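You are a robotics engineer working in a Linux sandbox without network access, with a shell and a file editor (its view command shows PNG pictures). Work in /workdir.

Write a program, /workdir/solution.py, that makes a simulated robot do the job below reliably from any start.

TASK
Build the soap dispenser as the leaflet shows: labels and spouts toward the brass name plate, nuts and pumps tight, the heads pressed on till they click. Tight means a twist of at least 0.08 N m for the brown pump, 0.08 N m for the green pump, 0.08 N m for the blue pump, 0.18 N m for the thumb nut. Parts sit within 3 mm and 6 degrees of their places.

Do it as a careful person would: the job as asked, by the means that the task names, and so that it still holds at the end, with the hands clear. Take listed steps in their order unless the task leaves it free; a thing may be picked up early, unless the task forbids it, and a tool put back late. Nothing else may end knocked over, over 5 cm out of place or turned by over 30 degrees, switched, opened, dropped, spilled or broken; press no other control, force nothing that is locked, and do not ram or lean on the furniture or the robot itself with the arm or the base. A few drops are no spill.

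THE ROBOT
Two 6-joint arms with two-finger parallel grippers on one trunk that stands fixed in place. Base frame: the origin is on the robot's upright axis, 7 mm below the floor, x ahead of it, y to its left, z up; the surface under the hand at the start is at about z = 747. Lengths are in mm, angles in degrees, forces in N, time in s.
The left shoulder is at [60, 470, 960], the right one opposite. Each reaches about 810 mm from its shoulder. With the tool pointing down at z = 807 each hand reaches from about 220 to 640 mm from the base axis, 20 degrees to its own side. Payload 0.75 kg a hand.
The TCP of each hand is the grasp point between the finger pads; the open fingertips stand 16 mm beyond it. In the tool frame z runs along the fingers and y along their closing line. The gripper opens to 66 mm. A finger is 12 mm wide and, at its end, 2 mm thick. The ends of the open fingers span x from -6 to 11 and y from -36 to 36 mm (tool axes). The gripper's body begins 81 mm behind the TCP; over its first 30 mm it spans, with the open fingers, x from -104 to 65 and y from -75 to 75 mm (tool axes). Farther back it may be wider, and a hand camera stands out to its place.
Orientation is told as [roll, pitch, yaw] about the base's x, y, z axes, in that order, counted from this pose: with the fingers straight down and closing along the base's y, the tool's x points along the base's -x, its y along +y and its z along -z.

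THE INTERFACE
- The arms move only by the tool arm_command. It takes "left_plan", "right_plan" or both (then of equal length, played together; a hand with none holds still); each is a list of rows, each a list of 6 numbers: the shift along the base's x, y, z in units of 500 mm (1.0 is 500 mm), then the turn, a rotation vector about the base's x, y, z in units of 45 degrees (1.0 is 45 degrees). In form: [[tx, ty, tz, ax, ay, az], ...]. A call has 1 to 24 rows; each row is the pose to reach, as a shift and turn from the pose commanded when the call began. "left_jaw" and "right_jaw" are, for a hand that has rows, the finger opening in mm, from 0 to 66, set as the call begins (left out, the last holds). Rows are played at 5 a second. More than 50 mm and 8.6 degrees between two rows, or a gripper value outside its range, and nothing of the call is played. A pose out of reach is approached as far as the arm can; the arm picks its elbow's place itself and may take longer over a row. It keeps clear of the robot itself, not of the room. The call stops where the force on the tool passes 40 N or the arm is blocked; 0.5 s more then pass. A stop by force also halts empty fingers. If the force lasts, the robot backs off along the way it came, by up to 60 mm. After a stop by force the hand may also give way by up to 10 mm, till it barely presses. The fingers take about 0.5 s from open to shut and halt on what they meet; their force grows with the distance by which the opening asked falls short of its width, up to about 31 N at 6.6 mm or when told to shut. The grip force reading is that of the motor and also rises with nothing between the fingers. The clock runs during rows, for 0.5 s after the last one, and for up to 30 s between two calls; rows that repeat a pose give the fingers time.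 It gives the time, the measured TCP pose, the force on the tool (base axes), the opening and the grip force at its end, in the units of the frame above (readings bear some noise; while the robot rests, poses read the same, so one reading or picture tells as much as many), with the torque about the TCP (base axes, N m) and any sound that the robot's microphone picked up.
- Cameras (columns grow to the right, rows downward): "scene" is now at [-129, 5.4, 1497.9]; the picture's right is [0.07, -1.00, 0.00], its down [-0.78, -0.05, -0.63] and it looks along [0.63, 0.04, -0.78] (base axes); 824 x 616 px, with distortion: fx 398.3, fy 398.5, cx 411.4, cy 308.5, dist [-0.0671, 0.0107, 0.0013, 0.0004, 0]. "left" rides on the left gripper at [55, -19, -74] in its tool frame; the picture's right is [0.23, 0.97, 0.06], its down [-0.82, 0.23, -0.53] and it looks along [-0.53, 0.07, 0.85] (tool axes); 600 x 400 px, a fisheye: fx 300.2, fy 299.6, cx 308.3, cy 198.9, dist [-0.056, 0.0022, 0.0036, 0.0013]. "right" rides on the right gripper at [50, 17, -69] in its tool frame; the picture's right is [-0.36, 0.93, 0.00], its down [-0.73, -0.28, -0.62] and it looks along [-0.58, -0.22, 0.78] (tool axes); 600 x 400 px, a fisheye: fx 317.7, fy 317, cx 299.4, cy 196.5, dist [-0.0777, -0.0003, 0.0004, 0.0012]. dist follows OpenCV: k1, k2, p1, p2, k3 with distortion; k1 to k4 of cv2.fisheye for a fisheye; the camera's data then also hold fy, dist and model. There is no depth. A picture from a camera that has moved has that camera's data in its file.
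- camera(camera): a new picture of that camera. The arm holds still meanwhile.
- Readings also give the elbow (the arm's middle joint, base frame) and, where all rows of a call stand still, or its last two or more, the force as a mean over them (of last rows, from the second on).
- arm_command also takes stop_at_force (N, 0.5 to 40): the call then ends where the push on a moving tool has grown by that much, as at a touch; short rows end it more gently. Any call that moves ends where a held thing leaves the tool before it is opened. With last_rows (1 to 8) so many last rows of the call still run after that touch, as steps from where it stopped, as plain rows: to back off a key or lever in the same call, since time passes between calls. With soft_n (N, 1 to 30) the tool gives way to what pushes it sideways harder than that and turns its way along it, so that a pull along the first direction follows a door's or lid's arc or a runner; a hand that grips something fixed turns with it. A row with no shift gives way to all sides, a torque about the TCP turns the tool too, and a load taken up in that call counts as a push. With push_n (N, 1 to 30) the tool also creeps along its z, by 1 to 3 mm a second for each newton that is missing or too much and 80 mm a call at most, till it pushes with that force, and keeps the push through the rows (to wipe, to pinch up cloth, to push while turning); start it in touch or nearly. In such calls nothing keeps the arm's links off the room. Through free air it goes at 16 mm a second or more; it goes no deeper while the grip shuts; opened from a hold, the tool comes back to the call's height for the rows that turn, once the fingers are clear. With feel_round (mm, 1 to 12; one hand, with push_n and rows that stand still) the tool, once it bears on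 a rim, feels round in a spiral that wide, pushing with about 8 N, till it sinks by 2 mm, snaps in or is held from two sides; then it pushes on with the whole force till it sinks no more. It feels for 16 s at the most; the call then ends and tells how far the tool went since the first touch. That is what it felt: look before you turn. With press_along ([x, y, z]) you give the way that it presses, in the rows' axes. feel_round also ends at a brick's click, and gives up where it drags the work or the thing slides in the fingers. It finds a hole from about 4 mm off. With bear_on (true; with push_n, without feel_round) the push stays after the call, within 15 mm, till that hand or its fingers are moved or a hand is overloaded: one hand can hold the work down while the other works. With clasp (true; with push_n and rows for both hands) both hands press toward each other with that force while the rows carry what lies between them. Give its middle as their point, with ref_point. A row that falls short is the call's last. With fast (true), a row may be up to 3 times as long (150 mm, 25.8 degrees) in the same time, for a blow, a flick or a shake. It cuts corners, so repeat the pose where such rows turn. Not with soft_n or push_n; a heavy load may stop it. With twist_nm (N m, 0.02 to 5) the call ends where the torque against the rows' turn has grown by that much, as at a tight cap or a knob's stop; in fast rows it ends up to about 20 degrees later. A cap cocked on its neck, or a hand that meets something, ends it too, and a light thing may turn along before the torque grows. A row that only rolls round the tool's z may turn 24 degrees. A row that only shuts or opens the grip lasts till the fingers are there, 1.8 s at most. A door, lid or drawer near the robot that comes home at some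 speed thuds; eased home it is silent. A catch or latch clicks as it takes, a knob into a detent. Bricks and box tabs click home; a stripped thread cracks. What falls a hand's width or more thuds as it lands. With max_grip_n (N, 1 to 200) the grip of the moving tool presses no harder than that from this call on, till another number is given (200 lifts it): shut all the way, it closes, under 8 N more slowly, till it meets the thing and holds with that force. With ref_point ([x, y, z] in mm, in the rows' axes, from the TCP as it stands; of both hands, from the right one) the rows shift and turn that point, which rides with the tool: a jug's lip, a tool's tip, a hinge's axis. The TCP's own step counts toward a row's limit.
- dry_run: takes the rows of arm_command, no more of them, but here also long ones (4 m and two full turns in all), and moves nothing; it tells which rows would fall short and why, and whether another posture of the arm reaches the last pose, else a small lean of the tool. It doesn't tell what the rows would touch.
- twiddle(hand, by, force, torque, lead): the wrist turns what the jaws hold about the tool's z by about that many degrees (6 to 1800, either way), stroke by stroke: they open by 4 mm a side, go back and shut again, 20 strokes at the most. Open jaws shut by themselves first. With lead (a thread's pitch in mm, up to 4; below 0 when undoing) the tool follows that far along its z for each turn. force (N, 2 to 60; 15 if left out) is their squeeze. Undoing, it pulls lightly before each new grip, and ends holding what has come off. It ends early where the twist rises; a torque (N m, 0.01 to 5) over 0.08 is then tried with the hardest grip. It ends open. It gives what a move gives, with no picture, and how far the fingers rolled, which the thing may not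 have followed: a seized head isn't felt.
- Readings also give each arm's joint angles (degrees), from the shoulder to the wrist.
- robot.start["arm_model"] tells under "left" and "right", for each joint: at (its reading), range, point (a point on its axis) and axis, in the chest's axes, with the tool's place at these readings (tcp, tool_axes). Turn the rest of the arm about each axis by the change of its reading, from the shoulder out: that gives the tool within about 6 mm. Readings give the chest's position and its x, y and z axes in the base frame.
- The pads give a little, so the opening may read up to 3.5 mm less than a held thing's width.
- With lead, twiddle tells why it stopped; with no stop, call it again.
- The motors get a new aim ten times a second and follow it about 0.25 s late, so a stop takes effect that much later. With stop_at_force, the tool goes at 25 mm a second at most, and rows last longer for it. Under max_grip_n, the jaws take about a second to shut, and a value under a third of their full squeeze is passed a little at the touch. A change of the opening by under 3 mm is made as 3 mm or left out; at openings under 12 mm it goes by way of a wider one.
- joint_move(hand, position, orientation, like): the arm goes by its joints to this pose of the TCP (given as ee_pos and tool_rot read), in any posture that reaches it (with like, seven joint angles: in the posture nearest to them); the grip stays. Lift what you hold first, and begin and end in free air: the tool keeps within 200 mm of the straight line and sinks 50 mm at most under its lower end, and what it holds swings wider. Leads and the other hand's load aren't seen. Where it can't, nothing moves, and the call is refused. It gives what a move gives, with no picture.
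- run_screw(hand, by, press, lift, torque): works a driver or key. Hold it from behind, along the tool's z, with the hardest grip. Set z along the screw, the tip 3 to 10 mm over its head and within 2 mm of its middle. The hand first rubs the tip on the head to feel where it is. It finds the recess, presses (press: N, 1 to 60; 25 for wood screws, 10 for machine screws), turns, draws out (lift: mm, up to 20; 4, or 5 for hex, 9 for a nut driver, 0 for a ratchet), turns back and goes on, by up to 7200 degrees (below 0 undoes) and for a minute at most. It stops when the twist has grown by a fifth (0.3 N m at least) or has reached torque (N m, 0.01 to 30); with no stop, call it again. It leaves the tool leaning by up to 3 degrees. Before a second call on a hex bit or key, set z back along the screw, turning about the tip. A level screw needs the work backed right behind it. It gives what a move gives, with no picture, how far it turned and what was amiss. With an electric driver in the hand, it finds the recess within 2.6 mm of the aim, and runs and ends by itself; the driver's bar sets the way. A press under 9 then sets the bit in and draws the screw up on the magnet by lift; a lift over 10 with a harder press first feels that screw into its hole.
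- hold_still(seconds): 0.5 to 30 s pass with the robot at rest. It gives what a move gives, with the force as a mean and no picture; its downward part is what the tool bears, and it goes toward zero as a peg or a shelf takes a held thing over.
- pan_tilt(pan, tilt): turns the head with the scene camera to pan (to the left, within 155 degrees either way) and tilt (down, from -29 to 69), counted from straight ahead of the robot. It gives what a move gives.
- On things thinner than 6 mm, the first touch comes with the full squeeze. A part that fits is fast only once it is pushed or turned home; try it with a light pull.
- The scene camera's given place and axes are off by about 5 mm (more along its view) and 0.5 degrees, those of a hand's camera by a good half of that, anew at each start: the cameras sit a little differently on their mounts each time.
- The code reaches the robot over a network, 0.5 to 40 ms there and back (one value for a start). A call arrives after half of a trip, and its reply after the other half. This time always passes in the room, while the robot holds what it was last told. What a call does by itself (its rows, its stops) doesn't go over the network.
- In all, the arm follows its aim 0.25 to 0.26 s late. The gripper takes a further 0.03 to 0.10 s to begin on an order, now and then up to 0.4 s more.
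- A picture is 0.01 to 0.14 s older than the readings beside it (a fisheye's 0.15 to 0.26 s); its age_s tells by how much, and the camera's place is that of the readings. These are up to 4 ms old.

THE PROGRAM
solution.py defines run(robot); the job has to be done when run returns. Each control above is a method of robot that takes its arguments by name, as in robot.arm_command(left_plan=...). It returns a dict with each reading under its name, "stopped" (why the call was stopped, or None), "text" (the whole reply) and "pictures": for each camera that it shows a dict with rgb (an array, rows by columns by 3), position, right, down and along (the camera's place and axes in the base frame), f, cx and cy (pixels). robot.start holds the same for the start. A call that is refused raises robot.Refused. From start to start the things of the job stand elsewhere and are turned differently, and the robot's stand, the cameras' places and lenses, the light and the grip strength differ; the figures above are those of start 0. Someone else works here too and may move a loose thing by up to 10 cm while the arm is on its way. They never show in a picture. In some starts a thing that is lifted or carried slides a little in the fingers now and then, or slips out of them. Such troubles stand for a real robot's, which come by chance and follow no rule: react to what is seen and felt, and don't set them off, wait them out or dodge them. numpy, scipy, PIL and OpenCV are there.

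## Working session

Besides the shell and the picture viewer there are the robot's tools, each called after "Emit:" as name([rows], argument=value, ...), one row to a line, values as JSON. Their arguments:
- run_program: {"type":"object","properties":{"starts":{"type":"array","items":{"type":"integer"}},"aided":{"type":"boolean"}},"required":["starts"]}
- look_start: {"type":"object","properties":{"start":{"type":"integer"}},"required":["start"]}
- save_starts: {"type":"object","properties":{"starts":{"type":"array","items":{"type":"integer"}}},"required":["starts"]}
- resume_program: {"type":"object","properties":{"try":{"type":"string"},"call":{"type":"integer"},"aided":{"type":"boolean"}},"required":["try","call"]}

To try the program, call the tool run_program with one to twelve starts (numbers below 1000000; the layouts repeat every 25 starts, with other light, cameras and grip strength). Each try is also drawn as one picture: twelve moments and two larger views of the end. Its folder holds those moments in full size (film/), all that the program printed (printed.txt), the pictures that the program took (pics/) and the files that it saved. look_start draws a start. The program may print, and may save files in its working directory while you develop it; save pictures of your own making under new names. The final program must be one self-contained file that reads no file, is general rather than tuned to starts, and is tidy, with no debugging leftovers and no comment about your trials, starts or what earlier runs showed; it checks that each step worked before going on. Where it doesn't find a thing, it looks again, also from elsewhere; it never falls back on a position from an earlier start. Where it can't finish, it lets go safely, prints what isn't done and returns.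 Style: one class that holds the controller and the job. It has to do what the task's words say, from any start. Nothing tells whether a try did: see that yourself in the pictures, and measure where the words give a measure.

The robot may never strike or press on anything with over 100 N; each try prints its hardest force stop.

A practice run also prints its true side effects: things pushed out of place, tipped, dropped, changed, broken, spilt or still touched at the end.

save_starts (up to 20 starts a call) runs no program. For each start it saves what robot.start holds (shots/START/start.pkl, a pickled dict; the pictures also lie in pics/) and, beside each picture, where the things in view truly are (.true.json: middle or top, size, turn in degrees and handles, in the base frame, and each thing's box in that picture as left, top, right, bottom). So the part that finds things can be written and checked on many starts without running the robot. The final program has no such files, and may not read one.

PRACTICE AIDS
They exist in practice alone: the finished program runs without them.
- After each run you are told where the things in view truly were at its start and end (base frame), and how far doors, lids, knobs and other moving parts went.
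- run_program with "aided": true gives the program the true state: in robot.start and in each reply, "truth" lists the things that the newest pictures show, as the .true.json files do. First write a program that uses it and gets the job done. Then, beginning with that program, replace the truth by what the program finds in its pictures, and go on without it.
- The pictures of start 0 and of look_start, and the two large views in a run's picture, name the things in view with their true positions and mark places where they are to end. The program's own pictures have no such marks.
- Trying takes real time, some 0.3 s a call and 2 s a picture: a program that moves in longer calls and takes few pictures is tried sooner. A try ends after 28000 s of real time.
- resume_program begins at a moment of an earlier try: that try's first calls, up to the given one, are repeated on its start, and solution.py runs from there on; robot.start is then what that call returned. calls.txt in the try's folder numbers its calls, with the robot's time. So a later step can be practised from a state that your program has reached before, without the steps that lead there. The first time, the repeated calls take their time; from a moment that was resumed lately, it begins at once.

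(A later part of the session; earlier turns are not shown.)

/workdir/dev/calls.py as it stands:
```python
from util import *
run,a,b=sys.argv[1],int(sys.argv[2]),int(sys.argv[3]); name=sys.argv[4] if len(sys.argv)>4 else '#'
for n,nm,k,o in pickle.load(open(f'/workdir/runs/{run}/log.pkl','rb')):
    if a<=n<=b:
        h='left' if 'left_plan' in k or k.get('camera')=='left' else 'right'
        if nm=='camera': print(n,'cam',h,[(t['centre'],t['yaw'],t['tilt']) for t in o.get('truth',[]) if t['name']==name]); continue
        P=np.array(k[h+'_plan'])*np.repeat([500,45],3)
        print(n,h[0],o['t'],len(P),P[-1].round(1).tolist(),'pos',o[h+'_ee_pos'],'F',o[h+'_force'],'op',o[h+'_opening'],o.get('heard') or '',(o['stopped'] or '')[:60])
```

Emit:
run_program(starts=[77,78,80,81,82,83,85,86,91,92,96,97], aided=true)

```text
start 77: the program ran to its end; ended at 1552 s after 1011 calls; force stops 1, the hardest at 47 N; side effects: none; picture: runs/044_start77/film.png
truly, at the start (base frame, mm): dispenser base middle [396.0, 54.0, 802.0], turned 172.0 degrees; brown bottle middle [643.0, 50.0, 802.0], turned -112.0 degrees; green bottle middle [574.0, 253.0, 802.0], turned -53.0 degrees; blue bottle middle [630.0, 445.0, 802.0], turned 14.0 degrees; lock bar middle [276.0, 311.0, 758.0], turned -104.0 degrees; brown pump middle [620.0, -64.0, 757.0], turned -165.0 degrees; brown pump head middle [361.0, -94.0, 751.0], turned -59.0 degrees; green pump middle [369.0, -188.0, 757.0], turned -122.0 degrees; green pump head middle [449.0, -111.0, 751.0], turned -173.0 degrees; blue pump middle [701.0, -313.0, 757.0], turned 113.0 degrees; blue pump head middle [514.0, -198.0, 751.0], turned 94.0 degrees; thumb nut middle [425.0, -367.0, 749.0], turned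 139.0 degrees; thumb nut middle [504.0, -310.0, 749.0], turned -92.0 degrees; bar rest middle [275.0, 308.0, 748.0], turned -83.0 degrees; pump stand middle [638.0, -287.0, 796.0], turned -86.0 degrees
truly, at the end (base frame, mm): dispenser base middle [386.0, 103.0, 802.0], turned -165.0 degrees; brown bottle middle [446.0, 118.0, 814.0], turned -167.0 degrees; green bottle middle [386.0, 103.0, 814.0], turned -165.0 degrees; blue bottle middle [326.0, 87.0, 814.0], turned -165.0 degrees; lock bar middle [385.0, 104.0, 851.0], turned 14.0 degrees; brown pump middle [446.0, 118.0, 830.0], turned -83.0 degrees; brown pump head middle [444.0, 130.0, 898.0], turned -168.0 degrees; green pump middle [386.0, 103.0, 830.0], turned -76.0 degrees; green pump head middle [383.0, 115.0, 897.0], turned -165.0 degrees; blue pump middle [326.0, 87.0, 830.0], turned -171.0 degrees; blue pump head middle [323.0, 99.0, 897.0], turned -165.0 degrees; thumb nut middle [274.0, 74.0, 862.0], turned 76.0 degrees; thumb nut middle [499.0, 132.0, 862.0], turned -38.0 degrees; bar rest middle [275.0, 308.0, 748.0], turned -83.0 degrees

start 78: the program ran to its end; ended at 1626 s after 1081 calls; force stops 0; side effects: none; picture: runs/044_start78/film.png
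truly, at the start (base frame, mm): dispenser base middle [519.0, 157.0, 792.0], turned -46.0 degrees; brown bottle middle [613.0, 536.0, 792.0], turned -20.0 degrees; green bottle middle [311.0, 187.0, 792.0], turned -31.0 degrees; blue bottle middle [364.0, 338.0, 792.0], turned -178.0 degrees; lock bar middle [281.0, 422.0, 748.0], turned 86.0 degrees; brown pump middle [415.0, -75.0, 747.0], turned -147.0 degrees; brown pump head middle [358.0, -180.0, 741.0], turned 175.0 degrees; green pump middle [351.0, 39.0, 747.0], turned -152.0 degrees; green pump head middle [289.0, -70.0, 741.0], turned 157.0 degrees; blue pump middle [602.0, -246.0, 747.0], turned 154.0 degrees; blue pump head middle [320.0, -287.0, 741.0], turned 40.0 degrees; thumb nut middle [518.0, -378.0, 739.0], turned -156.0 degrees; thumb nut middle [300.0, 102.0, 739.0], turned -160.0 degrees; pump stand middle [538.0, -111.0, 786.0], turned -117.0 degrees; bar rest middle [283.0, 416.0, 738.0], turned -87.0 degrees
truly, at the end (base frame, mm): dispenser base middle [472.0, 238.0, 792.0], turned -77.0 degrees; brown bottle middle [458.0, 299.0, 804.0], turned -78.0 degrees; green bottle middle [472.0, 238.0, 804.0], turned -79.0 degrees; blue bottle middle [486.0, 178.0, 804.0], turned -79.0 degrees; lock bar middle [472.0, 238.0, 842.0], turned -77.0 degrees; brown pump middle [458.0, 299.0, 821.0], turned 173.0 degrees; brown pump head middle [446.0, 296.0, 887.0], turned -76.0 degrees; green pump middle [472.0, 238.0, 821.0], turned -148.0 degrees; green pump head middle [461.0, 236.0, 887.0], turned -77.0 degrees; blue pump middle [486.0, 178.0, 821.0], turned -5.0 degrees; blue pump head middle [475.0, 175.0, 887.0], turned -75.0 degrees; thumb nut middle [499.0, 125.0, 853.0], turned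 156.0 degrees; thumb nut middle [446.0, 351.0, 853.0], turned -109.0 degrees; bar rest middle [283.0, 416.0, 738.0], turned -87.0 degrees

start 80: the program ran to its end; ended at 1503 s after 963 calls; force stops 0; side effects: none; picture: runs/044_start80/film.png
truly, at the start (base frame, mm): dispenser base middle [439.0, 4.0, 792.0], turned -100.0 degrees; brown bottle middle [477.0, 389.0, 792.0], turned -15.0 degrees; green bottle middle [529.0, 202.0, 792.0], turned -147.0 degrees; blue bottle middle [680.0, 416.0, 792.0], turned -132.0 degrees; lock bar middle [341.0, 364.0, 748.0], turned 96.0 degrees; brown pump middle [422.0, -394.0, 747.0], turned 180.0 degrees; brown pump head middle [243.0, -340.0, 741.0], turned -173.0 degrees; green pump middle [566.0, -340.0, 747.0], turned 75.0 degrees; green pump head middle [535.0, 10.0, 741.0], turned -142.0 degrees; blue pump middle [525.0, -379.0, 747.0], turned -32.0 degrees; blue pump head middle [289.0, -126.0, 741.0], turned 42.0 degrees; thumb nut middle [285.0, 60.0, 739.0], turned 15.0 degrees; thumb nut middle [600.0, 81.0, 739.0], turned -177.0 degrees; pump stand middle [444.0, -298.0, 786.0], turned -70.0 degrees; bar rest middle [341.0, 359.0, 738.0], turned -84.0 degrees
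truly, at the end (base frame, mm): dispenser base middle [384.0, 39.0, 792.0], turned -99.0 degrees; brown bottle middle [393.0, 100.0, 804.0], turned -99.0 degrees; green bottle middle [384.0, 39.0, 804.0], turned -99.0 degrees; blue bottle middle [374.0, -22.0, 804.0], turned -101.0 degrees; lock bar middle [383.0, 40.0, 842.0], turned -99.0 degrees; brown pump middle [393.0, 100.0, 821.0], turned 117.0 degrees; brown pump head middle [382.0, 102.0, 888.0], turned -99.0 degrees; green pump middle [384.0, 39.0, 821.0], turned 166.0 degrees; green pump head middle [373.0, 41.0, 888.0], turned -97.0 degrees; blue pump middle [374.0, -22.0, 821.0], turned -107.0 degrees; blue pump head middle [362.0, -20.0, 888.0], turned -100.0 degrees; thumb nut middle [365.0, -76.0, 853.0], turned 31.0 degrees; thumb nut middle [403.0, 153.0, 853.0], turned 127.0 degrees; bar rest middle [341.0, 359.0, 738.0], turned -84.0 degrees; pump stand middle [446.0, -297.0, 786.0], turned -70.0 degrees

start 81: the program ran to its end; ended at 1548 s after 978 calls; force stops 0; side effects: none; picture: runs/044_start81/film.png
truly, at the start (base frame, mm): dispenser base middle [461.0, 60.0, 801.0], turned -96.0 degrees; brown bottle middle [456.0, 309.0, 801.0], turned 151.0 degrees; green bottle middle [269.0, 164.0, 801.0], turned 140.0 degrees; blue bottle middle [307.0, 82.0, 801.0], turned 139.0 degrees; lock bar middle [328.0, 327.0, 757.0], turned -81.0 degrees; brown pump middle [518.0, -288.0, 756.0], turned -145.0 degrees; brown pump head middle [309.0, -74.0, 750.0], turned -147.0 degrees; green pump middle [257.0, -247.0, 756.0], turned 118.0 degrees; green pump head middle [439.0, -117.0, 750.0], turned -166.0 degrees; blue pump middle [661.0, -320.0, 756.0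], turned -136.0 degrees; blue pump head middle [377.0, -298.0, 750.0], turned 12.0 degrees; thumb nut middle [280.0, 12.0, 748.0], turned 90.0 degrees; thumb nut middle [347.0, -161.0, 748.0], turned -51.0 degrees; bar rest middle [323.0, 324.0, 747.0], turned -91.0 degrees; pump stand middle [561.0, -273.0, 795.0], turned -66.0 degrees; leaflet middle [713.0, 189.0, 873.0], turned -87.0 degrees
truly, at the end (base frame, mm): dispenser base middle [436.0, 99.0, 801.0], turned -112.0 degrees; brown bottle middle [459.0, 157.0, 813.0], turned -113.0 degrees; green bottle middle [436.0, 100.0, 813.0], turned -113.0 degrees; blue bottle middle [412.0, 42.0, 813.0], turned -114.0 degrees; lock bar middle [435.0, 101.0, 851.0], turned -112.0 degrees; brown pump middle [459.0, 157.0, 830.0], turned 102.0 degrees; brown pump head middle [448.0, 161.0, 897.0], turned -113.0 degrees; green pump middle [436.0, 100.0, 830.0], turned -133.0 degrees; green pump head middle [425.0, 104.0, 897.0], turned -112.0 degrees; blue pump middle [412.0, 42.0, 830.0], turned -49.0 degrees; blue pump head middle [401.0, 46.0, 896.0], turned -112.0 degrees; thumb nut middle [479.0, 207.0, 862.0], turned 140.0 degrees; thumb nut middle [392.0, -8.0, 862.0], turned -92.0 degrees; bar rest middle [323.0, 324.0, 747.0], turned -91.0 degrees

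start 82: the program ran to its end; ended at 1488 s after 934 calls; force stops 0; side effects: none; picture: runs/044_start82/film.png
truly, at the start (base frame, mm): dispenser base middle [543.0, -98.0, 791.0], turned 120.0 degrees; brown bottle middle [291.0, -90.0, 791.0], turned -151.0 degrees; green bottle middle [584.0, 334.0, 791.0], turned -74.0 degrees; blue bottle middle [486.0, 326.0, 791.0], turned 19.0 degrees; lock bar middle [302.0, 187.0, 747.0], turned 101.0 degrees; brown pump middle [273.0, -302.0, 746.0], turned 83.0 degrees; brown pump head middle [436.0, -288.0, 740.0], turned -137.0 degrees; green pump middle [501.0, -266.0, 746.0], turned 43.0 degrees; green pump head middle [391.0, -566.0, 740.0], turned -55.0 degrees; blue pump middle [315.0, -257.0, 746.0], turned -113.0 degrees; blue pump head middle [329.0, -532.0, 740.0], turned 90.0 degrees; thumb nut middle [370.0, -81.0, 738.0], turned 75.0 degrees; thumb nut middle [371.0, -242.0, 738.0], turned 6.0 degrees; pump stand middle [541.0, -446.0, 785.0], turned -39.0 degrees; bar rest middle [303.0, 182.0, 737.0], turned -77.0 degrees
truly, at the end (base frame, mm): dispenser base middle [494.0, -178.0, 791.0], turned 124.0 degrees; brown bottle middle [528.0, -230.0, 803.0], turned 122.0 degrees; green bottle middle [494.0, -178.0, 803.0], turned 122.0 degrees; blue bottle middle [459.0, -127.0, 803.0], turned 122.0 degrees; lock bar middle [494.0, -178.0, 841.0], turned -56.0 degrees; brown pump middle [528.0, -230.0, 820.0], turned -57.0 degrees; brown pump head middle [538.0, -223.0, 886.0], turned 124.0 degrees; green pump middle [494.0, -178.0, 820.0], turned -173.0 degrees; green pump head middle [504.0, -172.0, 886.0], turned 123.0 degrees; blue pump middle [459.0, -127.0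, 820.0], turned 121.0 degrees; blue pump head middle [469.0, -120.0, 886.0], turned 123.0 degrees; thumb nut middle [429.0, -82.0, 852.0], turned 137.0 degrees; thumb nut middle [558.0, -274.0, 852.0], turned 98.0 degrees; pump stand middle [541.0, -446.0, 785.0], turned -39.0 degrees; coffee spoon middle [256.0, 782.0, 747.0], turned -86.0 degrees; green tea carton middle [370.0, 815.0, 764.0], turned -82.0 degrees

start 83: the program ran to its end; ended at 1726 s after 1053 calls; force stops 0; side effects: none; picture: runs/044_start83/film.png
truly, at the start (base frame, mm): dispenser base middle [486.0, -59.0, 810.0], turned 64.0 degrees; brown bottle middle [493.0, 192.0, 811.0], turned -149.0 degrees; green bottle middle [553.0, 468.0, 811.0], turned -26.0 degrees; blue bottle middle [453.0, 457.0, 811.0], turned -110.0 degrees; lock bar middle [295.0, 250.0, 767.0], turned -104.0 degrees; brown pump middle [428.0, -510.0, 766.0], turned 134.0 degrees; brown pump head middle [344.0, -127.0, 760.0], turned 28.0 degrees; green pump middle [500.0, -500.0, 766.0], turned -14.0 degrees; green pump head middle [367.0, -303.0, 760.0], turned -107.0 degrees; blue pump middle [620.0, -461.0, 766.0], turned 69.0 degrees; blue pump head middle [276.0, -22.0, 760.0], turned 125.0 degrees; thumb nut middle [313.0, -389.0, 758.0], turned -168.0 degrees; thumb nut middle [333.0, -208.0, 758.0], turned -26.0 degrees; pump stand middle [521.0, -355.0, 805.0], turned -68.0 degrees; bar rest middle [299.0, 251.0, 757.0], turned -117.0 degrees; leaflet middle [743.0, -101.0, 882.0], turned -87.0 degrees
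truly, at the end (base frame, mm): dispenser base middle [411.0, 115.0, 810.0], turned 54.0 degrees; brown bottle middle [375.0, 65.0, 823.0], turned 53.0 degrees; green bottle middle [411.0, 116.0, 823.0], turned 54.0 degrees; blue bottle middle [446.0, 166.0, 823.0], turned 53.0 degrees; lock bar middle [410.0, 117.0, 860.0], turned -126.0 degrees; brown pump middle [375.0, 65.0, 839.0], turned -135.0 degrees; brown pump head middle [384.0, 59.0, 906.0], turned 57.0 degrees; green pump middle [411.0, 116.0, 839.0], turned -157.0 degrees; green pump head middle [421.0, 109.0, 906.0], turned 57.0 degrees; blue pump middle [446.0, 166.0, 839.0], turned -71.0 degrees; blue pump head middle [456.0, 159.0, 906.0], turned 55.0 degrees; thumb nut middle [343.0, 21.0, 871.0], turned -9.0 degrees; thumb nut middle [478.0, 210.0, 871.0], turned 111.0 degrees; pump stand middle [521.0, -355.0, 805.0], turned -68.0 degrees; bar rest middle [299.0, 251.0, 757.0], turned -117.0 degrees; coffee spoon middle [274.0, 861.0, 766.0], turned -87.0 degrees

start 85: the program ran to its end; ended at 2005 s after 1294 calls; force stops 1, the hardest at 41 N; side effects: none; picture: runs/044_start85/film.png
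truly, at the start (base frame, mm): dispenser base middle [439.0, -2.0, 798.0], turned -114.0 degrees; brown bottle middle [325.0, 539.0, 798.0], turned 49.0 degrees; green bottle middle [428.0, 308.0, 798.0], turned -149.0 degrees; blue bottle middle [527.0, 260.0, 798.0], turned -101.0 degrees; lock bar middle [236.0, 299.0, 754.0], turned -79.0 degrees; brown pump middle [602.0, 152.0, 753.0], turned -128.0 degrees; brown pump head middle [468.0, -281.0, 747.0], turned -4.0 degrees; green pump middle [457.0, -175.0, 753.0], turned 39.0 degrees; green pump head middle [423.0, -373.0, 747.0], turned 156.0 degrees; blue pump middle [356.0, -284.0, 753.0], turned 80.0 degrees; blue pump head middle [577.0, 5.0, 747.0], turned -160.0 degrees; thumb nut middle [568.0, -114.0, 745.0], turned -45.0 degrees; thumb nut middle [310.0, -127.0, 745.0], turned -13.0 degrees; pump stand middle [605.0, -282.0, 792.0], turned -105.0 degrees; bar rest middle [238.0, 304.0, 744.0], turned -73.0 degrees
truly, at the end (base frame, mm): dispenser base middle [368.0, 20.0, 798.0], turned -118.0 degrees; brown bottle middle [397.0, 75.0, 810.0], turned -119.0 degrees; green bottle middle [368.0, 20.0, 810.0], turned -120.0 degrees; blue bottle middle [339.0, -35.0, 810.0], turned -119.0 degrees; lock bar middle [367.0, 21.0, 847.0], turned 62.0 degrees; brown pump middle [397.0, 75.0, 826.0], turned 10.0 degrees; brown pump head middle [386.0, 81.0, 893.0], turned -118.0 degrees; green pump middle [368.0, 20.0, 826.0], turned -138.0 degrees; green pump head middle [357.0, 25.0, 894.0], turned -117.0 degrees; blue pump middle [339.0, -35.0, 826.0], turned -18.0 degrees; blue pump head middle [328.0, -30.0, 893.0], turned -116.0 degrees; thumb nut middle [422.0, 122.0, 858.0], turned -35.0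 degrees; thumb nut middle [313.0, -82.0, 858.0], turned 51.0 degrees; bar rest middle [238.0, 304.0, 744.0], turned -73.0 degrees

start 86: the program ran to its end; ended at 1496 s after 984 calls; force stops 0; side effects: none; picture: runs/044_start86/film.png
truly, at the start (base frame, mm): dispenser base middle [427.0, -187.0, 807.0], turned -95.0 degrees; brown bottle middle [558.0, -97.0, 807.0], turned -100.0 degrees; green bottle middle [537.0, 150.0, 807.0], turned 27.0 degrees; blue bottle middle [555.0, 42.0, 807.0], turned 0.0 degrees; lock bar middle [394.0, 188.0, 763.0], turned -104.0 degrees; brown pump middle [497.0, -606.0, 762.0], turned -115.0 degrees; brown pump head middle [225.0, -386.0, 756.0], turned 114.0 degrees; green pump middle [539.0, -512.0, 762.0], turned -92.0 degrees; green pump head middle [220.0, -510.0, 756.0], turned -143.0 degrees; blue pump middle [328.0, -438.0, 762.0], turned 64.0 degrees; blue pump head middle [572.0, -183.0, 756.0], turned -107.0 degrees; thumb nut middle [325.0, -87.0, 754.0], turned 41.0 degrees; thumb nut middle [350.0, -130.0, 754.0], turned 104.0 degrees; pump stand middle [420.0, -507.0, 801.0], turned -106.0 degrees; bar rest middle [397.0, 192.0, 753.0], turned -124.0 degrees
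truly, at the end (base frame, mm): dispenser base middle [398.0, -158.0, 807.0], turned -83.0 degrees; brown bottle middle [390.0, -97.0, 819.0], turned -83.0 degrees; green bottle middle [398.0, -158.0, 819.0], turned -84.0 degrees; blue bottle middle [406.0, -220.0, 819.0], turned -84.0 degrees; lock bar middle [399.0, -159.0, 857.0], turned 97.0 degrees; brown pump middle [390.0, -97.0, 836.0], turned 111.0 degrees; brown pump head middle [378.0, -99.0, 903.0], turned -83.0 degrees; green pump middle [398.0, -158.0, 836.0], turned -118.0 degrees; green pump head middle [386.0, -159.0, 903.0], turned -83.0 degrees; blue pump middle [406.0, -220.0, 836.0], turned -74.0 degrees; blue pump head middle [395.0, -221.0, 903.0], turned -82.0 degrees; thumb nut middle [413.0, -273.0, 868.0], turned 60.0 degrees; thumb nut middle [383.0, -43.0, 868.0], turned -84.0 degrees; pump stand middle [420.0, -507.0, 801.0], turned -106.0 degrees

start 91: the program ran to its end; ended at 1752 s after 1106 calls; force stops 1, the hardest at 40 N; side effects: none; picture: runs/044_start91/film.png
truly, at the start (base frame, mm): dispenser base middle [446.0, 85.0, 806.0], turned -172.0 degrees; brown bottle middle [771.0, 318.0, 806.0], turned 67.0 degrees; green bottle middle [569.0, 339.0, 806.0], turned 128.0 degrees; blue bottle middle [687.0, 230.0, 806.0], turned -17.0 degrees; lock bar middle [454.0, 380.0, 762.0], turned 117.0 degrees; brown pump middle [553.0, -80.0, 761.0], turned 33.0 degrees; brown pump head middle [361.0, -187.0, 755.0], turned 153.0 degrees; green pump middle [536.0, -165.0, 761.0], turned 82.0 degrees; green pump head middle [355.0, -85.0, 755.0], turned -39.0 degrees; blue pump middle [369.0, -321.0, 761.0], turned -162.0 degrees; blue pump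 head middle [260.0, -154.0, 755.0], turned -44.0 degrees; thumb nut middle [387.0, 187.0, 753.0], turned 24.0 degrees; thumb nut middle [308.0, -35.0, 753.0], turned -16.0 degrees; pump stand middle [495.0, -243.0, 800.0], turned -97.0 degrees; bar rest middle [453.0, 382.0, 752.0], turned -81.0 degrees
truly, at the end (base frame, mm): dispenser base middle [414.0, 114.0, 806.0], turned -157.0 degrees; brown bottle middle [471.0, 138.0, 818.0], turned -157.0 degrees; green bottle middle [414.0, 114.0, 818.0], turned -158.0 degrees; blue bottle middle [357.0, 89.0, 818.0], turned -157.0 degrees; lock bar middle [413.0, 114.0, 856.0], turned -156.0 degrees; brown pump middle [471.0, 138.0, 835.0], turned 89.0 degrees; brown pump head middle [466.0, 149.0, 902.0], turned -155.0 degrees; green pump middle [414.0, 114.0, 835.0], turned 177.0 degrees; green pump head middle [409.0, 124.0, 902.0], turned -156.0 degrees; blue pump middle [357.0, 89.0, 835.0], turned 70.0 degrees; blue pump head middle [353.0, 100.0, 901.0], turned -157.0 degrees; thumb nut middle [521.0, 160.0, 867.0], turned 34.0 degrees; thumb nut middle [308.0, 67.0, 867.0], turned 41.0 degrees; bar rest middle [453.0, 382.0, 752.0], turned -81.0 degrees

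start 92: the program ran to its end; ended at 1559 s after 991 calls; force stops 1, the hardest at 40 N; side effects: none; picture: runs/044_start92/film.png
truly, at the start (base frame, mm): dispenser base middle [380.0, -64.0, 800.0], turned -95.0 degrees; brown bottle middle [300.0, 396.0, 800.0], turned 17.0 degrees; green bottle middle [379.0, 119.0, 800.0], turned 50.0 degrees; blue bottle middle [395.0, 282.0, 800.0], turned -97.0 degrees; lock bar middle [263.0, 206.0, 756.0], turned -93.0 degrees; brown pump middle [286.0, -55.0, 755.0], turned -143.0 degrees; brown pump head middle [265.0, 18.0, 749.0], turned -175.0 degrees; green pump middle [310.0, -314.0, 755.0], turned -73.0 degrees; green pump head middle [472.0, -492.0, 749.0], turned 56.0 degrees; blue pump middle [497.0, -169.0, 755.0], turned 78.0 degrees; blue pump head middle [272.0, -189.0, 749.0], turned -154.0 degrees; thumb nut middle [205.0, -163.0, 747.0], turned 162.0 degrees; thumb nut middle [301.0, -395.0, 747.0], turned 6.0 degrees; pump stand middle [503.0, -335.0, 794.0], turned -77.0 degrees; bar rest middle [265.0, 205.0, 746.0], turned -81.0 degrees
truly, at the end (base frame, mm): dispenser base middle [366.0, 34.0, 800.0], turned -100.0 degrees; brown bottle middle [377.0, 95.0, 812.0], turned -101.0 degrees; green bottle middle [366.0, 34.0, 812.0], turned -102.0 degrees; blue bottle middle [355.0, -26.0, 812.0], turned -100.0 degrees; lock bar middle [365.0, 36.0, 850.0], turned -100.0 degrees; brown pump middle [377.0, 95.0, 829.0], turned 92.0 degrees; brown pump head middle [365.0, 97.0, 895.0], turned -99.0 degrees; green pump middle [366.0, 34.0, 829.0], turned 168.0 degrees; green pump head middle [355.0, 37.0, 895.0], turned -101.0 degrees; blue pump middle [355.0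, -26.0, 829.0], turned 105.0 degrees; blue pump head middle [343.0, -24.0, 895.0], turned -98.0 degrees; thumb nut middle [387.0, 149.0, 861.0], turned -33.0 degrees; thumb nut middle [345.0, -80.0, 861.0], turned -50.0 degrees; pump stand middle [503.0, -335.0, 794.0], turned -77.0 degrees; bar rest middle [265.0, 205.0, 746.0], turned -81.0 degrees

start 96: the program ran to its end; ended at 1870 s after 1205 calls; force stops 0; side effects: none; picture: runs/044_start96/film.png
truly, at the start (base frame, mm): dispenser base middle [482.0, 9.0, 806.0], turned -89.0 degrees; brown bottle middle [527.0, 200.0, 806.0], turned 123.0 degrees; green bottle middle [552.0, 434.0, 806.0], turned -133.0 degrees; blue bottle middle [284.0, 245.0, 806.0], turned 137.0 degrees; lock bar middle [415.0, 311.0, 762.0], turned -98.0 degrees; brown pump middle [668.0, -30.0, 761.0], turned 73.0 degrees; brown pump head middle [505.0, -253.0, 755.0], turned -93.0 degrees; green pump middle [411.0, -202.0, 761.0], turned 155.0 degrees; green pump head middle [407.0, -335.0, 755.0], turned -140.0 degrees; blue pump middle [344.0, -255.0, 761.0], turned -33.0 degrees; blue pump head middle [705.0, -386.0, 755.0], turned 138.0 degrees; thumb nut middle [533.0, -351.0, 753.0], turned 170.0 degrees; thumb nut middle [481.0, -364.0, 753.0], turned -119.0 degrees; pump stand middle [628.0, -230.0, 800.0], turned -57.0 degrees; bar rest middle [410.0, 314.0, 752.0], turned -102.0 degrees
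truly, at the end (base frame, mm): dispenser base middle [331.0, -17.0, 806.0], turned -80.0 degrees; brown bottle middle [321.0, 45.0, 818.0], turned -82.0 degrees; green bottle middle [331.0, -17.0, 818.0], turned -83.0 degrees; blue bottle middle [342.0, -78.0, 818.0], turned -81.0 degrees; lock bar middle [331.0, -16.0, 856.0], turned -80.0 degrees; brown pump middle [321.0, 45.0, 835.0], turned -68.0 degrees; brown pump head middle [309.0, 43.0, 902.0], turned -82.0 degrees; green pump middle [331.0, -17.0, 835.0], turned -171.0 degrees; green pump head middle [320.0, -19.0, 902.0], turned -81.0 degrees; blue pump middle [342.0, -78.0, 835.0], turned -69.0 degrees; blue pump head middle [330.0, -80.0, 902.0], turned -79.0 degrees; thumb nut middle [312.0, 98.0, 867.0], turned 76.0 degrees; thumb nut middle [351.0, -131.0, 867.0], turned -162.0 degrees; bar rest middle [410.0, 314.0, 752.0], turned -102.0 degrees

start 97: the program ran to its end; ended at 1852 s after 1181 calls; force stops 0; side effects: none; picture: runs/044_start97/film.png
truly, at the start (base frame, mm): dispenser base middle [533.0, 42.0, 802.0], turned -166.0 degrees; brown bottle middle [524.0, 378.0, 803.0], turned 29.0 degrees; green bottle middle [617.0, 163.0, 803.0], turned 170.0 degrees; blue bottle middle [555.0, 248.0, 803.0], turned -63.0 degrees; lock bar middle [320.0, 221.0, 759.0], turned -91.0 degrees; brown pump middle [703.0, -267.0, 758.0], turned -150.0 degrees; brown pump head middle [357.0, -75.0, 752.0], turned -163.0 degrees; green pump middle [570.0, -91.0, 758.0], turned -107.0 degrees; green pump head middle [657.0, 231.0, 752.0], turned -9.0 degrees; blue pump middle [372.0, -173.0, 758.0], turned -177.0 degrees; blue pump head middle [519.0, -363.0,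 752.0], turned -37.0 degrees; thumb nut middle [529.0, -260.0, 750.0], turned 75.0 degrees; thumb nut middle [478.0, 232.0, 750.0], turned 116.0 degrees; bar rest middle [315.0, 221.0, 749.0], turned -83.0 degrees; pump stand middle [602.0, -161.0, 797.0], turned -36.0 degrees
truly, at the end (base frame, mm): dispenser base middle [417.0, 83.0, 802.0], turned -136.0 degrees; brown bottle middle [461.0, 126.0, 815.0], turned -136.0 degrees; green bottle middle [417.0, 84.0, 815.0], turned -137.0 degrees; blue bottle middle [373.0, 40.0, 815.0], turned -137.0 degrees; lock bar middle [417.0, 84.0, 852.0], turned -136.0 degrees; brown pump middle [461.0, 126.0, 831.0], turned 19.0 degrees; brown pump head middle [452.0, 135.0, 898.0], turned -136.0 degrees; green pump middle [417.0, 84.0, 831.0], turned -168.0 degrees; green pump head middle [408.0, 92.0, 898.0], turned -134.0 degrees; blue pump middle [373.0, 40.0, 831.0], turned -48.0 degrees; blue pump head middle [365.0, 48.0, 898.0], turned -136.0 degrees; thumb nut middle [500.0, 164.0, 863.0], turned 116.0 degrees; thumb nut middle [334.0, 2.0, 863.0], turned -88.0 degrees; bar rest middle [315.0, 221.0, 749.0], turned -83.0 degrees
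```

```bash
cd /workdir; ./sm 044; cat /tmp/move_sum.txt; grep FAIL /tmp/move.txt | cut -c1-150
```

```text
== 044_start77 [1011] VERDICT 12 done worst [1.51 4.01] bH:[-0.08 -0.69 -0.01 4. 0.24] 0
 1 [63] the right arm was stopped: stopped in row 3 (right hand): the force on the tool passed its limit at 47 N (the readings are from after the stop) | swing<follow_rou
 1 [950] the blue head has slid in the fingers | check_hold<fetch<mount<install
== 044_start78 [1081] VERDICT 12 done worst [1.16 2.02]  0
 1 [711] the right arm was stopped: stopped in row 6 (right hand): the held thing left the tool | swing<follow_route<travel<relay<set_aside<fetch<mount<install
 1 [720] the right arm was stopped: None | swing<glide<settle<grasp<pick<relay<set_aside<fetch<mount<install
== 044_start80 [963] VERDICT 12 done worst [1.81 3.02]  0
== 044_start81 [978] VERDICT 12 done worst [1.9 1.92]  0
== 044_start82 [934] VERDICT 12 done worst [1.32 1.59]  0
== 044_start83 [1053] VERDICT 12 done worst [2.64 2.97] bar:[ 0.82 2.46 0.49 0. -0.81] 0
 1 [257] the right hand has come down on something | swing<glide<settle<grasp<pick<fetch<mount<install
 1 [910] the green head isn't where it was | confirm<grasp<pick<fetch<mount<install
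== 044_start85 [1294] VERDICT 11 done worst [2.28 2.6 ] 1N:[ 0.22 -2.1 -0.87 0. -0. ] 0
 1 [603] the green pump isn't where it was | confirm<grasp<pick<fetch<mount<install
 9 [1067] the blue head didn't click | press_home<install
== 044_start86 [984] VERDICT 12 done worst [2.32 2.09] rH:[ 0.89 -1.92 0.95 1. -0.4 ] 0
== 044_start91 [1106] VERDICT 12 done worst [1.67 2.44]  0
 1 [92] the green pump isn't where it was | confirm<grasp<pick<relay<set_aside<clear_way<place_base
== 044_start92 [991] VERDICT 12 done worst [2.25 2.13] bar:[-1.69 -1.4 0.5 0. -0.13] 0
 1 [308] the right arm was stopped: stopped in row 2 (right hand): the force on the tool passed its limit at 40 N (the readings are from after the stop) | swing<trim<line
== 044_start96 [1205] VERDICT 12 done worst [1.83 3.06]  0
 1 [134] the left arm was stopped: stopped in row 5 (left hand): the held thing left the tool | swing<glide<pick<fetch<mount<install
 1 [143] the green bottle isn't where it was | confirm<grasp<pick<relay<set_aside<fetch<mount<install
 1 [326] the left hand can't reach its goal | line<lower<sink<mount<install
 1 [380] the left hand can't reach its goal | line<glide<draw_back<mount<install
 4 [381] the left hand can't reach its goal | line<glide<retreat<recover
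 1 [532] the right hand can't reach its goal | line<glide<retreat<let_go<tighten<install
== 044_start97 [1181] VERDICT 12 done worst [1.87 2.13]  0
 1 [398] the lock bar doesn't sit in its place | install
 1 [560] the right hand has come down on something | swing<trim<settle<grasp<pick<relay<set_aside<fetch<mount<install
bar 0 0/25
bottle 0 0/75
grip brings 0/1
head 0 0/75
nut 0 1/50
pump 0 1/75
2 brown pump 0 [ 682. -102.] 44 FAIL 0 cpu 23 the brown pump can't be moved the brown pump can't be moved
5 second nut 0 [646.  17.] 10 FAIL 0 cpu 36 the second nut can't be moved the second nut can't be moved
```

```bash
cd /workdir && ./pt 044_start85 'blue head' | head -70 | cut -c1-170
```

```text
[977] BEGIN blue head t 1568.2
[977] move blue head left 4.2 [455. 345. 733.94] 25 36.7 [ 0. 0. 70.]
[986] gripped blue head 23.8 [ 0.41 0.14 -0.53 0.04 0.27 0.08]
[1000] move blue head left 0.8 [335.18 -34. 880.57] 25 9.0 [ 0. 0. 70.]
[1008] gripped blue head 23.8 [ 0.06 0.55 -0.53 -0.02 0.29 -0.18]
[1017] line [ 1.5 -0.24 20.55] [-0.16 -0.05 0.06]
[1017] truly [-0.29 0.47 29.79 1. -0.34]
[1019] line [ 0.48 -0.74 10.88] [-0.14 -0.09 0.09]
[1019] truly [ 1.03 0.05 19.78 1. -0.34]
[1021] line [-0.16 -0.43 5.51] [ 0.01 0.11 -0.01]
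[1021] truly [ 1.48 -0.83 14.78 1. -0.34]
[1023] line [-0.14 -0.65 4.87] [-0. 0.03 -0.04]
[1023] truly [ 1.47 -0.83 13.78 1. -0.34]
[1025] line [1.29 0.43 3.12] [0.08 0.11 0.04]
[1025] truly [-0.34 0.48 12.79 1. -0.34]
[1027] line [0.88 1.66 0.65] [ 0.21 0.18 -0.02]
[1027] truly [-0.78 -0.87 9.79 1. -0.34]
[1029] line [ 0.13 -0.18 0.51] [-0.05 -0.06 -0.04]
[1029] truly [ 0.57 -1.29 9.78 1. -0.34]
[1031] push 12 [4.4, -8.9, 12.6] [330.32 -33.42 904.65]
[1032] push 15 [0.2, 1.9, 11.4] [330.03 -33.02 904.65]
[1034] sunk [-0.41 0.22 6.18 -0.06 -0.09 0.15] [-0.1, 1.6, 1.3]
[1034] truly [ 0.36 -1.28 4.79 0. 0.66]
[1035] push 16 [-1.8, 3.6, 12.2] [329.76 -32.53 903.96]
[1036] push 20 [0.6, -1.8, 17.2] [329.45 -32.32 903.64]
[1037] push 24 [0.9, -1.3, 19.1] [328.75 -32.2 901.35]
[1038] heard: snap
[1056] push 12 [-0.4, -0.2, 2.6] [337.41 -30.91 920.05]
[1057] push 16 [-5.0, -6.4, 4.9] [337.11 -31.38 919.16]
[1058] push 20 [-1.7, -1.2, 9.7] [336.89 -31.26 919.03]
[1059] push 24 [3.8, 5.6, 17.4] [337.27 -30.82 918.84]
[1060] push 28 [-2.5, -3.2, 15.6] [336.97 -31.09 918.85]
[1061] push 32 [-3.2, -4.5, 18.4] [336.76 -31.28 917.52]
[1062] push 36 [4.3, 5.2, 25.5] [337.04 -30.85 917.43]
[1063] push 40 [4.2, 6.8, 30.3] [337.03 -30.83 917.42]
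Trouble: the blue head didn't click
[1067] TROUBLE press_home < install
[1082] push 12 [-1.4, -1.7, 9.1] [336.86 -34.02 917.15]
[1083] push 16 [-1.9, -3.3, 13.4] [336.84 -33.95 917.07]
[1084] push 20 [-0.3, -0.3, 16.3] [336.83 -33.88 917.08]
[1085] push 24 [0.7, 1.7, 20.8] [336.81 -33.72 916.99]
[1086] push 28 [-1.5, -1.8, 23.2] [336.7 -33.66 917. ]
[1087] push 32 [0.4, 1.0, 31.0] [336.89 -33.27 916.94]
[1088] push 36 [3.6, 5.5, 34.8] [336.98 -33.22 916.95]
[1089] arm_command stopped: stopped in row 3 (right hand): the force on the tool passed its limit at 41 N (the readings are from after the stop)
[1089] push 40 [-2.9, -4.6, -0.2] [336.78 -33.67 917.25]
Trouble: the blue head didn't click
[1094] TROUBLE press_home < install
[1112] push 12 [0.8, 0.4, 2.0] [336.63 -34.65 918.23]
[1113] push 16 [-1.8, -1.5, 6.0] [336.52 -35.1 916.85]
[1114] push 20 [4.3, 7.5, 17.3] [336.7 -34.91 916.79]
[1115] push 24 [-3.6, -5.0, 13.9] [336.39 -35.14 916.81]
[1116] push 28 [-3.3, -5.4, 17.1] [336.29 -35.18 916.82]
[1117] push 32 [-3.7, -5.5, 18.9] [336.29 -35.22 916.84]
[1118] push 36 [0.5, 0.4, 25.5] [336.47 -34.86 916.75]
[1119] push 40 [-2.6, -4.2, 29.2] [336.46 -34.7 916.78]
Trouble: the blue head didn't click
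[1123] TROUBLE press_home < install
[1142] push 12 [-3.4, -5.5, 0.9] [337.07 -32.19 916.81]
[1143] push 16 [-3.6, -4.7, 4.3] [336.88 -32.31 916.85]
[1144] push 20 [4.4, 5.0, 12.5] [337.07 -32.03 916.79]
[1145] push 24 [2.6, 2.4, 13.3] [337.06 -31.96 916.81]
[1146] push 28 [-0.1, -0.5, 16.9] [336.86 -32.11 916.82]
[1147] push 32 [-4.8, -6.0, 18.6] [336.76 -32.03 916.85]
[1148] push 36 [2.2, 5.6, 26.5] [336.95 -31.66 916.78]
[1149] push 40 [4.3, 6.4, 30.8] [336.94 -31.61 916.8 ]
Trouble: the blue head didn't click
[1153] TROUBLE press_home < install
[1170] push 12 [0.8, 1.3, 8.9] [335.13 -33.87 916.84]
[1171] push 16 [0.8, 3.7, 14.0] [335.13 -33.81 916.86]
```

```bash
cd /workdir && ./lq 044_start96 125 160 | cut -c1-170;  ./lq 044_start96 290 545 | grep -v truly | cut -c1-150
```

```text
[126] seated brown bottle [-0.09 0.22 1.16 -0.23 -0.26 0.58] 64 81
[126] truly [ 0.04 -0.12 0.11 0. -1.1 ]
[126] BEGIN green bottle t 240.5
[126] move green bottle left 1.2 [332.62 -12.38 757.03] 46 9.0 [ 0. 0. 70.]
[132] gripped green bottle 46.9 [-0.4 -0.81 -0.97 0.24 0.04 -0.34]
[134] arm_command stopped: stopped in row 5 (left hand): the held thing left the tool
Trouble: the left arm was stopped: stopped in row 5 (left hand): the held thing left the tool
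[134] TROUBLE swing < glide < pick < fetch < mount < install
[140] move green bottle left 4.8 [605. 495. 767.9] 46 6.0 [ 0. 0. 70.]
[143] jump green bottle [2444.58 -60.42 3.38 -2. -0.17 -2.06 -9.07]
Trouble: the green bottle isn't where it was
[143] TROUBLE confirm < grasp < pick < relay < set_aside < fetch < mount < install
[146] move green bottle left 4.8 [590. 405. 744.8] 46 19.4 [ 0. 0. 70.]
[155] gripped green bottle 46.9 [ 0.14 0.06 0.25 -0.09 -0.05 0.07]
[293] slid lock bar 4.1
[294] line [-0.36 -0.81 18.55] [-0.06 0.77 -0.05]
[296] line [ 2.24 -1.95 10.57] [-0.28 0.03 0.04]
[298] line [1. 0.09 5.66] [-0.25 0.02 0.02]
[300] line [-0.41 1.22 -1.49] [ 0.29 -0.08 -0.11]
[302] line [-0.24 -0.03 -4.34] [ 0.29 -0.01 -0.05]
[304] sunk [-0.57 0.32 21.3 -0.12 -0.22 0.02] [9.4, -18.9, -1.6]
[305] jump base [30.4 -0.61 0.96 0.03 -0.81 -0.12 0.16]
[305] line [ 0.33 -2.32 6.74] [-0.02 -0.21 -0.16]
[307] line [-0.39 -0. 5.96] [-0.07 -0.22 -0.22]
[309] line [-0.69 0.11 2.43] [ 0.3 0.06 -0.04]
[311] line [ 0.4 -0.43 2.07] [-0. 0.02 0.11]
[313] sunk [ 0.88 -0.47 14.04 -0.18 -0.02 0.14] [3.3, -6.9, 14.1]
[314] pulled [-0.57 0.38 12. -0.12 -0.02 -0.1 ] [1.3, -3.0, -7.1]
[316] line [ 0.36 0.97 13.35] [-0. 0.1 0.05]
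[318] slid lock bar 5.8
[318] line [-0.02 0.72 7.09] [-3.54 -0.44 0.31]
[320] slid lock bar 10.2
[320] line [ 0.56 -0.68 3.07] [-6.9 -1.35 0.09]
[322] line [-1.08 -1.17 2.55] [-5.88 -2.11 -0.51]
[324] line [-0.55 -0.69 3.36] [-5.63 -2.24 -0.34]
[326] line [-0.45 -0.44 4.64] [-5.42 -2.47 -0.31]
Trouble: the left hand can't reach its goal
[326] TROUBLE line < lower < sink < mount < install
[329] slid lock bar 2.4
[340] move lock bar left 2.4 [332.51 -13.34 853.13] 40 0.1 [ 0. 0. 70.]
[350] gripped lock bar 39.3 [-0.14 -0.89 -0.56 0.1 0.08 -0.09]
[359] line [ 0.56 -0.91 22.56] [-0.21 0.04 -0.03]
[361] line [ 0.38 0.67 13.58] [ 0.1 0.23 -0. ]
[363] line [-0.03 0.3 4.48] [0.04 0.1 0.19]
[365] sunk [ 0.01 -1.64 17.41 0.39 0.21 -0.17] [1.7, -1.8, 2.2]
[366] line [ 0.11 -1.82 2.95] [ 0.44 0.25 -0.23]
[368] line [0.2 0.21 1.03] [1.01 0.2 0.06]
[370] sunk [ 0.16 0.04 14.43 -0.33 -0.08 0.06] [7.5, -13.7, 4.3]
[371] pulled [0.27 0.69 8.53 0.33 0.28 0.15] [0.4, -1.6, -5.6]
[373] line [ 0.04 1.34 13.63] [0.19 0.24 0.21]
[375] slid lock bar 3.5
[375] line [0.29 0.95 8.92] [-2.42 -0.29 -0.04]
[377] slid lock bar 9.2
[377] line [ 0.06 -0.12 3.96] [-6.14 -1.32 -0.13]
[379] slid lock bar 8.4
[379] sunk [ 0.45 -0.9 16.25 -7.91 -1.69 -0.19] [-6.2, 12.7, 6.0]
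[380] pulled [-1.02 0.05 5.29 0.84 0.28 -0.33] [-1.7, 5.8, -2.0]
Trouble: the left hand can't reach its goal
[380] TROUBLE line < glide < draw_back < mount < install
Trouble: the left hand can't reach its goal
[381] TROUBLE line < glide < retreat < recover
Trouble: the left hand can't reach its goal
[382] TROUBLE line < glide < retreat < recover
Trouble: the left hand can't reach its goal
[383] TROUBLE line < glide < retreat < recover
Trouble: the left hand can't reach its goal
[384] TROUBLE line < glide < retreat < recover
[397] move lock bar left 3.5 [331.66 -12.25 853.16] 40 9.1 [ 0. 0. 70.]
[403] gripped lock bar 39.3 [ 0.83 -0.16 1.12 0.13 0.05 -0. ]
[411] line [-1.74 1.85 20.15] [ 0.69 0.03 -0.1 ]
[413] line [-1.14 -1. 9.73] [ 0.06 0.16 -0.01]
[415] line [ 0.02 -0.4 6.54] [-0.02 0.05 0.03]
[417] line [ 0.09 -0.04 1.76] [-0.13 0.01 -0.01]
[419] sunk [ 0.97 -1.12 18.03 0.18 0.05 -0.15] [1.2, -2.4, 3.2]
[420] line [ 1.08 -1.12 3.66] [ 0.24 0.1 -0.2 ]
[422] line [-1.04 1.04 0.23] [0.72 0.5 0.2 ]
[424] line [-0.71 1.02 0.18] [0.79 0.29 0.09]
[426] line [-0.49 0.48 -0.02] [0.48 0.28 0.05]
[428] sunk [ 0.03 -1.8 9.15 -0.5 -0.33 -0.26] [1.6, -4.8, 2.8]
[432] seated lock bar [-0.73 0.15 0.53 0.09 0.52 -0.07] 82 84
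[432] BEGIN first nut t 693.9
[432] move first nut right 1.9 [ 352.3 -126.16 859.49] 26 0.2 [ 0. 0. 70.]
[443] gripped first nut 25.0 [-0.51 0.31 -0.44 0.03 -0.27 -0.24]
[451] line [ 2.09 2.16 23.5 ] [ 0.58 -0.47 -0.11]
[453] line [ 0.73 -0.75 11.26] [-0.27 0.02 -0.05]
[455] line [-0.71 0.37 4.84] [-0.38 0.1 -0.2 ]
[457] line [-1.31 0.44 0.38] [0.09 0.13 0.29]
[459] line [-0.63 -0.07 0.51] [0.05 0.11 0.09]
[461] sunk [-0.3 -0.05 6.17 0.2 -0.17 -0.21] [0.3, 1.1, 12.2]
[476] stroke 6.8 157.8 False [ 0.04 -0.03 7.37 -0.26 0.12 4.46] 25.0
[482] stroke 6.6 158.0 False [ 0.08 0.03 6.61 -0.26 0.07 5.54] 24.6
[488] stroke 5.6 157.9 False [ 0.01 0.04 5.59 -0.33 0.1 5.7 ] 25.1
[494] stroke 4.6 158.2 False [-0.01 0.01 4.59 -0.44 0.05 6.56] 24.6
[501] stroke 3.6 157.9 False [-0.01 -0.01 3.57 -0.46 0.03 6.64] 24.9
[509] stroke 2.7 157.8 False [ 0.01 -0.03 2.69 -0.45 0.02 6.91] 24.5
[517] arm_command stopped: stopped in row 24 (right hand): the torque grew by the amount asked
[517] stroke 1.7 153.0 True [ 0.01 -0.02 1.68 -0.47 0.01 7.18] 25.1
[531] twists [ 0 57 122 -23 -30 66 52 121 216 169 175 237 242 278 308] 171.5
Trouble: the right hand can't reach its goal
[532] TROUBLE line < glide < retreat < let_go < tighten < install
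[536] seated first nut [ 0.26 -0.29 0.99 -0.48 0.02 7.25] 76 83
[536] BEGIN second nut t 874.3
[536] move second nut right 3.8 [311.9 99.73 858.19] 26 17.8 [ 0. 0. 70.]
```

```bash
cd /workdir && ./lq 044_start77 40 70 | cut -c1-150; python dev/calls.py 044_start77 60 64; ./lq 044_start78 700 735 | cut -c1-150; python dev/calls.py 044_start78 718 721;  ./lq 044_start83 245 275 | cut -c1-150; python dev/calls.py 044_start83 253 258; ./lq 044_start97 548 575 | cut -c1-150; python dev/calls.py 044_start97 555 561; grep -h 'passed its limit' runs/044_start91/dev.txt
```

```text
[44] site -116.0 [-15. 90. 0.] 2.8 639.8
[44] move pump stand right 5.0 [ 455. -315. 737.72] 48 35.9 [ 0. 0. 70.]
[50] jump pump stand [71.21 -2.13 -0.78 -9.77 0.46 -0.14 0.29]
[50] odd pump stand 68
[50] odd pump stand 22
[53] jump pump stand [45.34 -0.16 -0.13 5.08 0.21 -0.02 0. ]
[53] odd pump stand 45
[58] gripped pump stand 47.7 [-0.76 0.84 -0.83 -0.18 -0.3 -0.23]
[63] arm_command stopped: stopped in row 3 (right hand): the force on the tool passed its limit at 47 N (the readings are from after the stop)
Trouble: the right arm was stopped: stopped in row 3 (right hand): the force on the tool passed its limit at 47 N (the readings are from after the sto
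[63] TROUBLE swing < follow_route < travel < relay < set_aside < set_aside < clear_way < place_base
60 r 141.2 6 [-1.1, 0.1, 48.8, 0.1, -0.7, 0.1] pos [639.6, -297.9, 915.0] F [-5.7, -0.4, -7.0] op 47.7  
61 r 142.1 2 [-2.4, 0.8, -10.3, 0.2, 2.6, -0.1] pos [637.5, -297.5, 916.8] F [-19.0, -1.4, -4.1] op 47.7  
62 cam right []
63 r 144.1 9 [-173.4, -28.9, 8.4, -0.9, -1.5, 16.6] pos [617.6, -301.7, 886.0] F [-13.8, -1.7, -3.4] op 47.7  stopped in row 3 (right hand): the force on the tool passed 
64 r 145.5 4 [3.5, 0.3, 15.3, 0.2, -1.9, 0.0] pos [620.3, -301.5, 890.4] F [-4.2, 0.8, -5.7] op 47.7  
[706] gripped blue pump 30.4 [-0.59 1.49 0.05 -0.05 -0.22 0.09]
[711] arm_command stopped: stopped in row 6 (right hand): the held thing left the tool
[711] heard: thud
Trouble: the right arm was stopped: stopped in row 6 (right hand): the held thing left the tool
[711] TROUBLE swing < follow_route < travel < relay < set_aside < fetch < mount < install
[714] move blue pump right 8.2 [380. -15. 744.9] 32 33.3 [ 0. 0. 70.]
Trouble: the right arm was stopped: None
[720] TROUBLE swing < glide < settle < grasp < pick < relay < set_aside < fetch < mount < install
[724] move blue pump right 8.8 [380. -30. 744.91] 32 40.4 [ 0. 0. 70.]
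[731] gripped blue pump 30.9 [ 0.36 -0.1 -0.22 -0.21 -0.23 -0.05]
718 r 1102.9 2 [-2.1, -3.0, -1.5, -0.2, 0.8, -0.3] pos [730.9, -339.8, 773.0] F [-10.6, -2.6, 1.9] op 45.8  
719 cam right []
720 r 1105.5 4 [-1.2, 1.8, -24.1, -2.9, 2.4, 0.2] pos [728.9, -338.7, 752.3] F [-17.3, -4.5, 3.9] op 45.8  
721 r 1106.9 4 [0.0, 0.0, 0.0, 0.0, 0.0, 0.0] pos [728.9, -338.7, 752.4] F [-17.3, -4.9, 3.1] op 45.8  
[246] sunk [ 0.51 -0.62 6.06 -0.04 -0.03 0.13] [-6.7, 7.1, -0.9]
[246] truly [-0.37 -1.4 6.5 1. 0.41]
[250] seated lock bar [-0.47 -0.32 -0.32 -0.06 0.12 0.17] 82 91
[250] truly [-0.12 0.01 0.5 0. 0.36]
[250] BEGIN first nut t 441.8
[250] move first nut right 2.3 [348.9 21.16 858.27] 26 9.0 [ 0. 0. 70.]
Trouble: the right hand has come down on something
[257] TROUBLE swing < glide < settle < grasp < pick < fetch < mount < install
[261] move first nut right 1.8 [348.89 21.17 858.39] 26 0.3 [ 0. 0. 70.]
[269] gripped first nut 24.9 [-0.73 -0.05 -0.12 0.14 0.1 -0.26]
253 r 451.4 10 [60.4, 132.9, -229.7, -2.0, 10.7, 16.5] pos [317.4, -391.6, 832.9] F [1.4, 0.6, 4.5] op 40.0  
254 cam right []
255 r 453.3 4 [-0.7, 1.9, -48.6, -0.1, 0.1, 9.8] pos [317.2, -389.6, 786.2] F [1.2, 0.2, 4.3] op 40.0  
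256 cam right []
257 r 455.1 4 [0.2, -0.8, -20.8, 0.2, -0.0, -5.8] pos [317.1, -388.6, 766.7] F [-1.5, 0.2, 17.9] op 40.0  
258 r 456.6 4 [1.4, 2.1, 2.7, 0.3, -0.1, 1.4] pos [317.1, -388.6, 766.7] F [-0.9, -1.8, 10.1] op 39.8  
[548] twists [ 0 114 63 78 114 132 160 144 142 220 244 227 296 316] 136.2
[551] seated first nut [ 0.11 -0.94 0.07 -0.07 0.59 1.08] 71 80
[551] truly [ 0.21 -0.25 0.29 0. -0. ]
[551] BEGIN second nut t 895.5
[551] move second nut right 5.4 [515. 15. 739.17] 26 26.9 [ 0. 0. 70.]
Trouble: the right hand has come down on something
[560] TROUBLE swing < trim < settle < grasp < pick < relay < set_aside < fetch < mount < install
[564] move second nut right 11.4 [ 350. -135. 739.1] 26 0.2 [ 0. 0. 70.]
[572] gripped second nut 24.6 [ 0.29 -0.09 -0.66 0.31 -0.03 -0.22]
555 r 913.0 13 [76.9, 163.6, -171.8, 20.6, -5.3, 64.4] pos [528.5, -258.4, 826.4] F [-14.3, -4.7, 1.4] op 39.6  
556 cam right []
557 r 915.6 4 [0.3, -2.0, -50.8, 0.2, 0.1, -0.1] pos [531.4, -259.2, 778.7] F [-0.6, -0.4, 2.9] op 39.6  
558 cam right []
559 r 918.1 4 [-1.1, -1.7, -24.0, -0.2, 0.2, 1.1] pos [527.4, -261.2, 758.0] F [-17.8, -6.6, 11.2] op 38.7  
560 r 919.0 2 [2.1, 2.4, 0.7, -0.1, -0.7, -0.1] pos [528.5, -260.1, 757.7] F [-12.4, -4.8, 15.1] op 39.3  
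561 r 920.4 4 [0.5, -0.3, 6.2, 0.5, -0.2, 0.0] pos [528.9, -259.7, 757.8] F [7.9, 1.8, 6.3] op 40.2  
[467] arm_command stopped: stopped in row 3 (left hand): the force on the tool passed its limit at 40 N (the readings are from after the stop); the commanded pose is now the measured one
```

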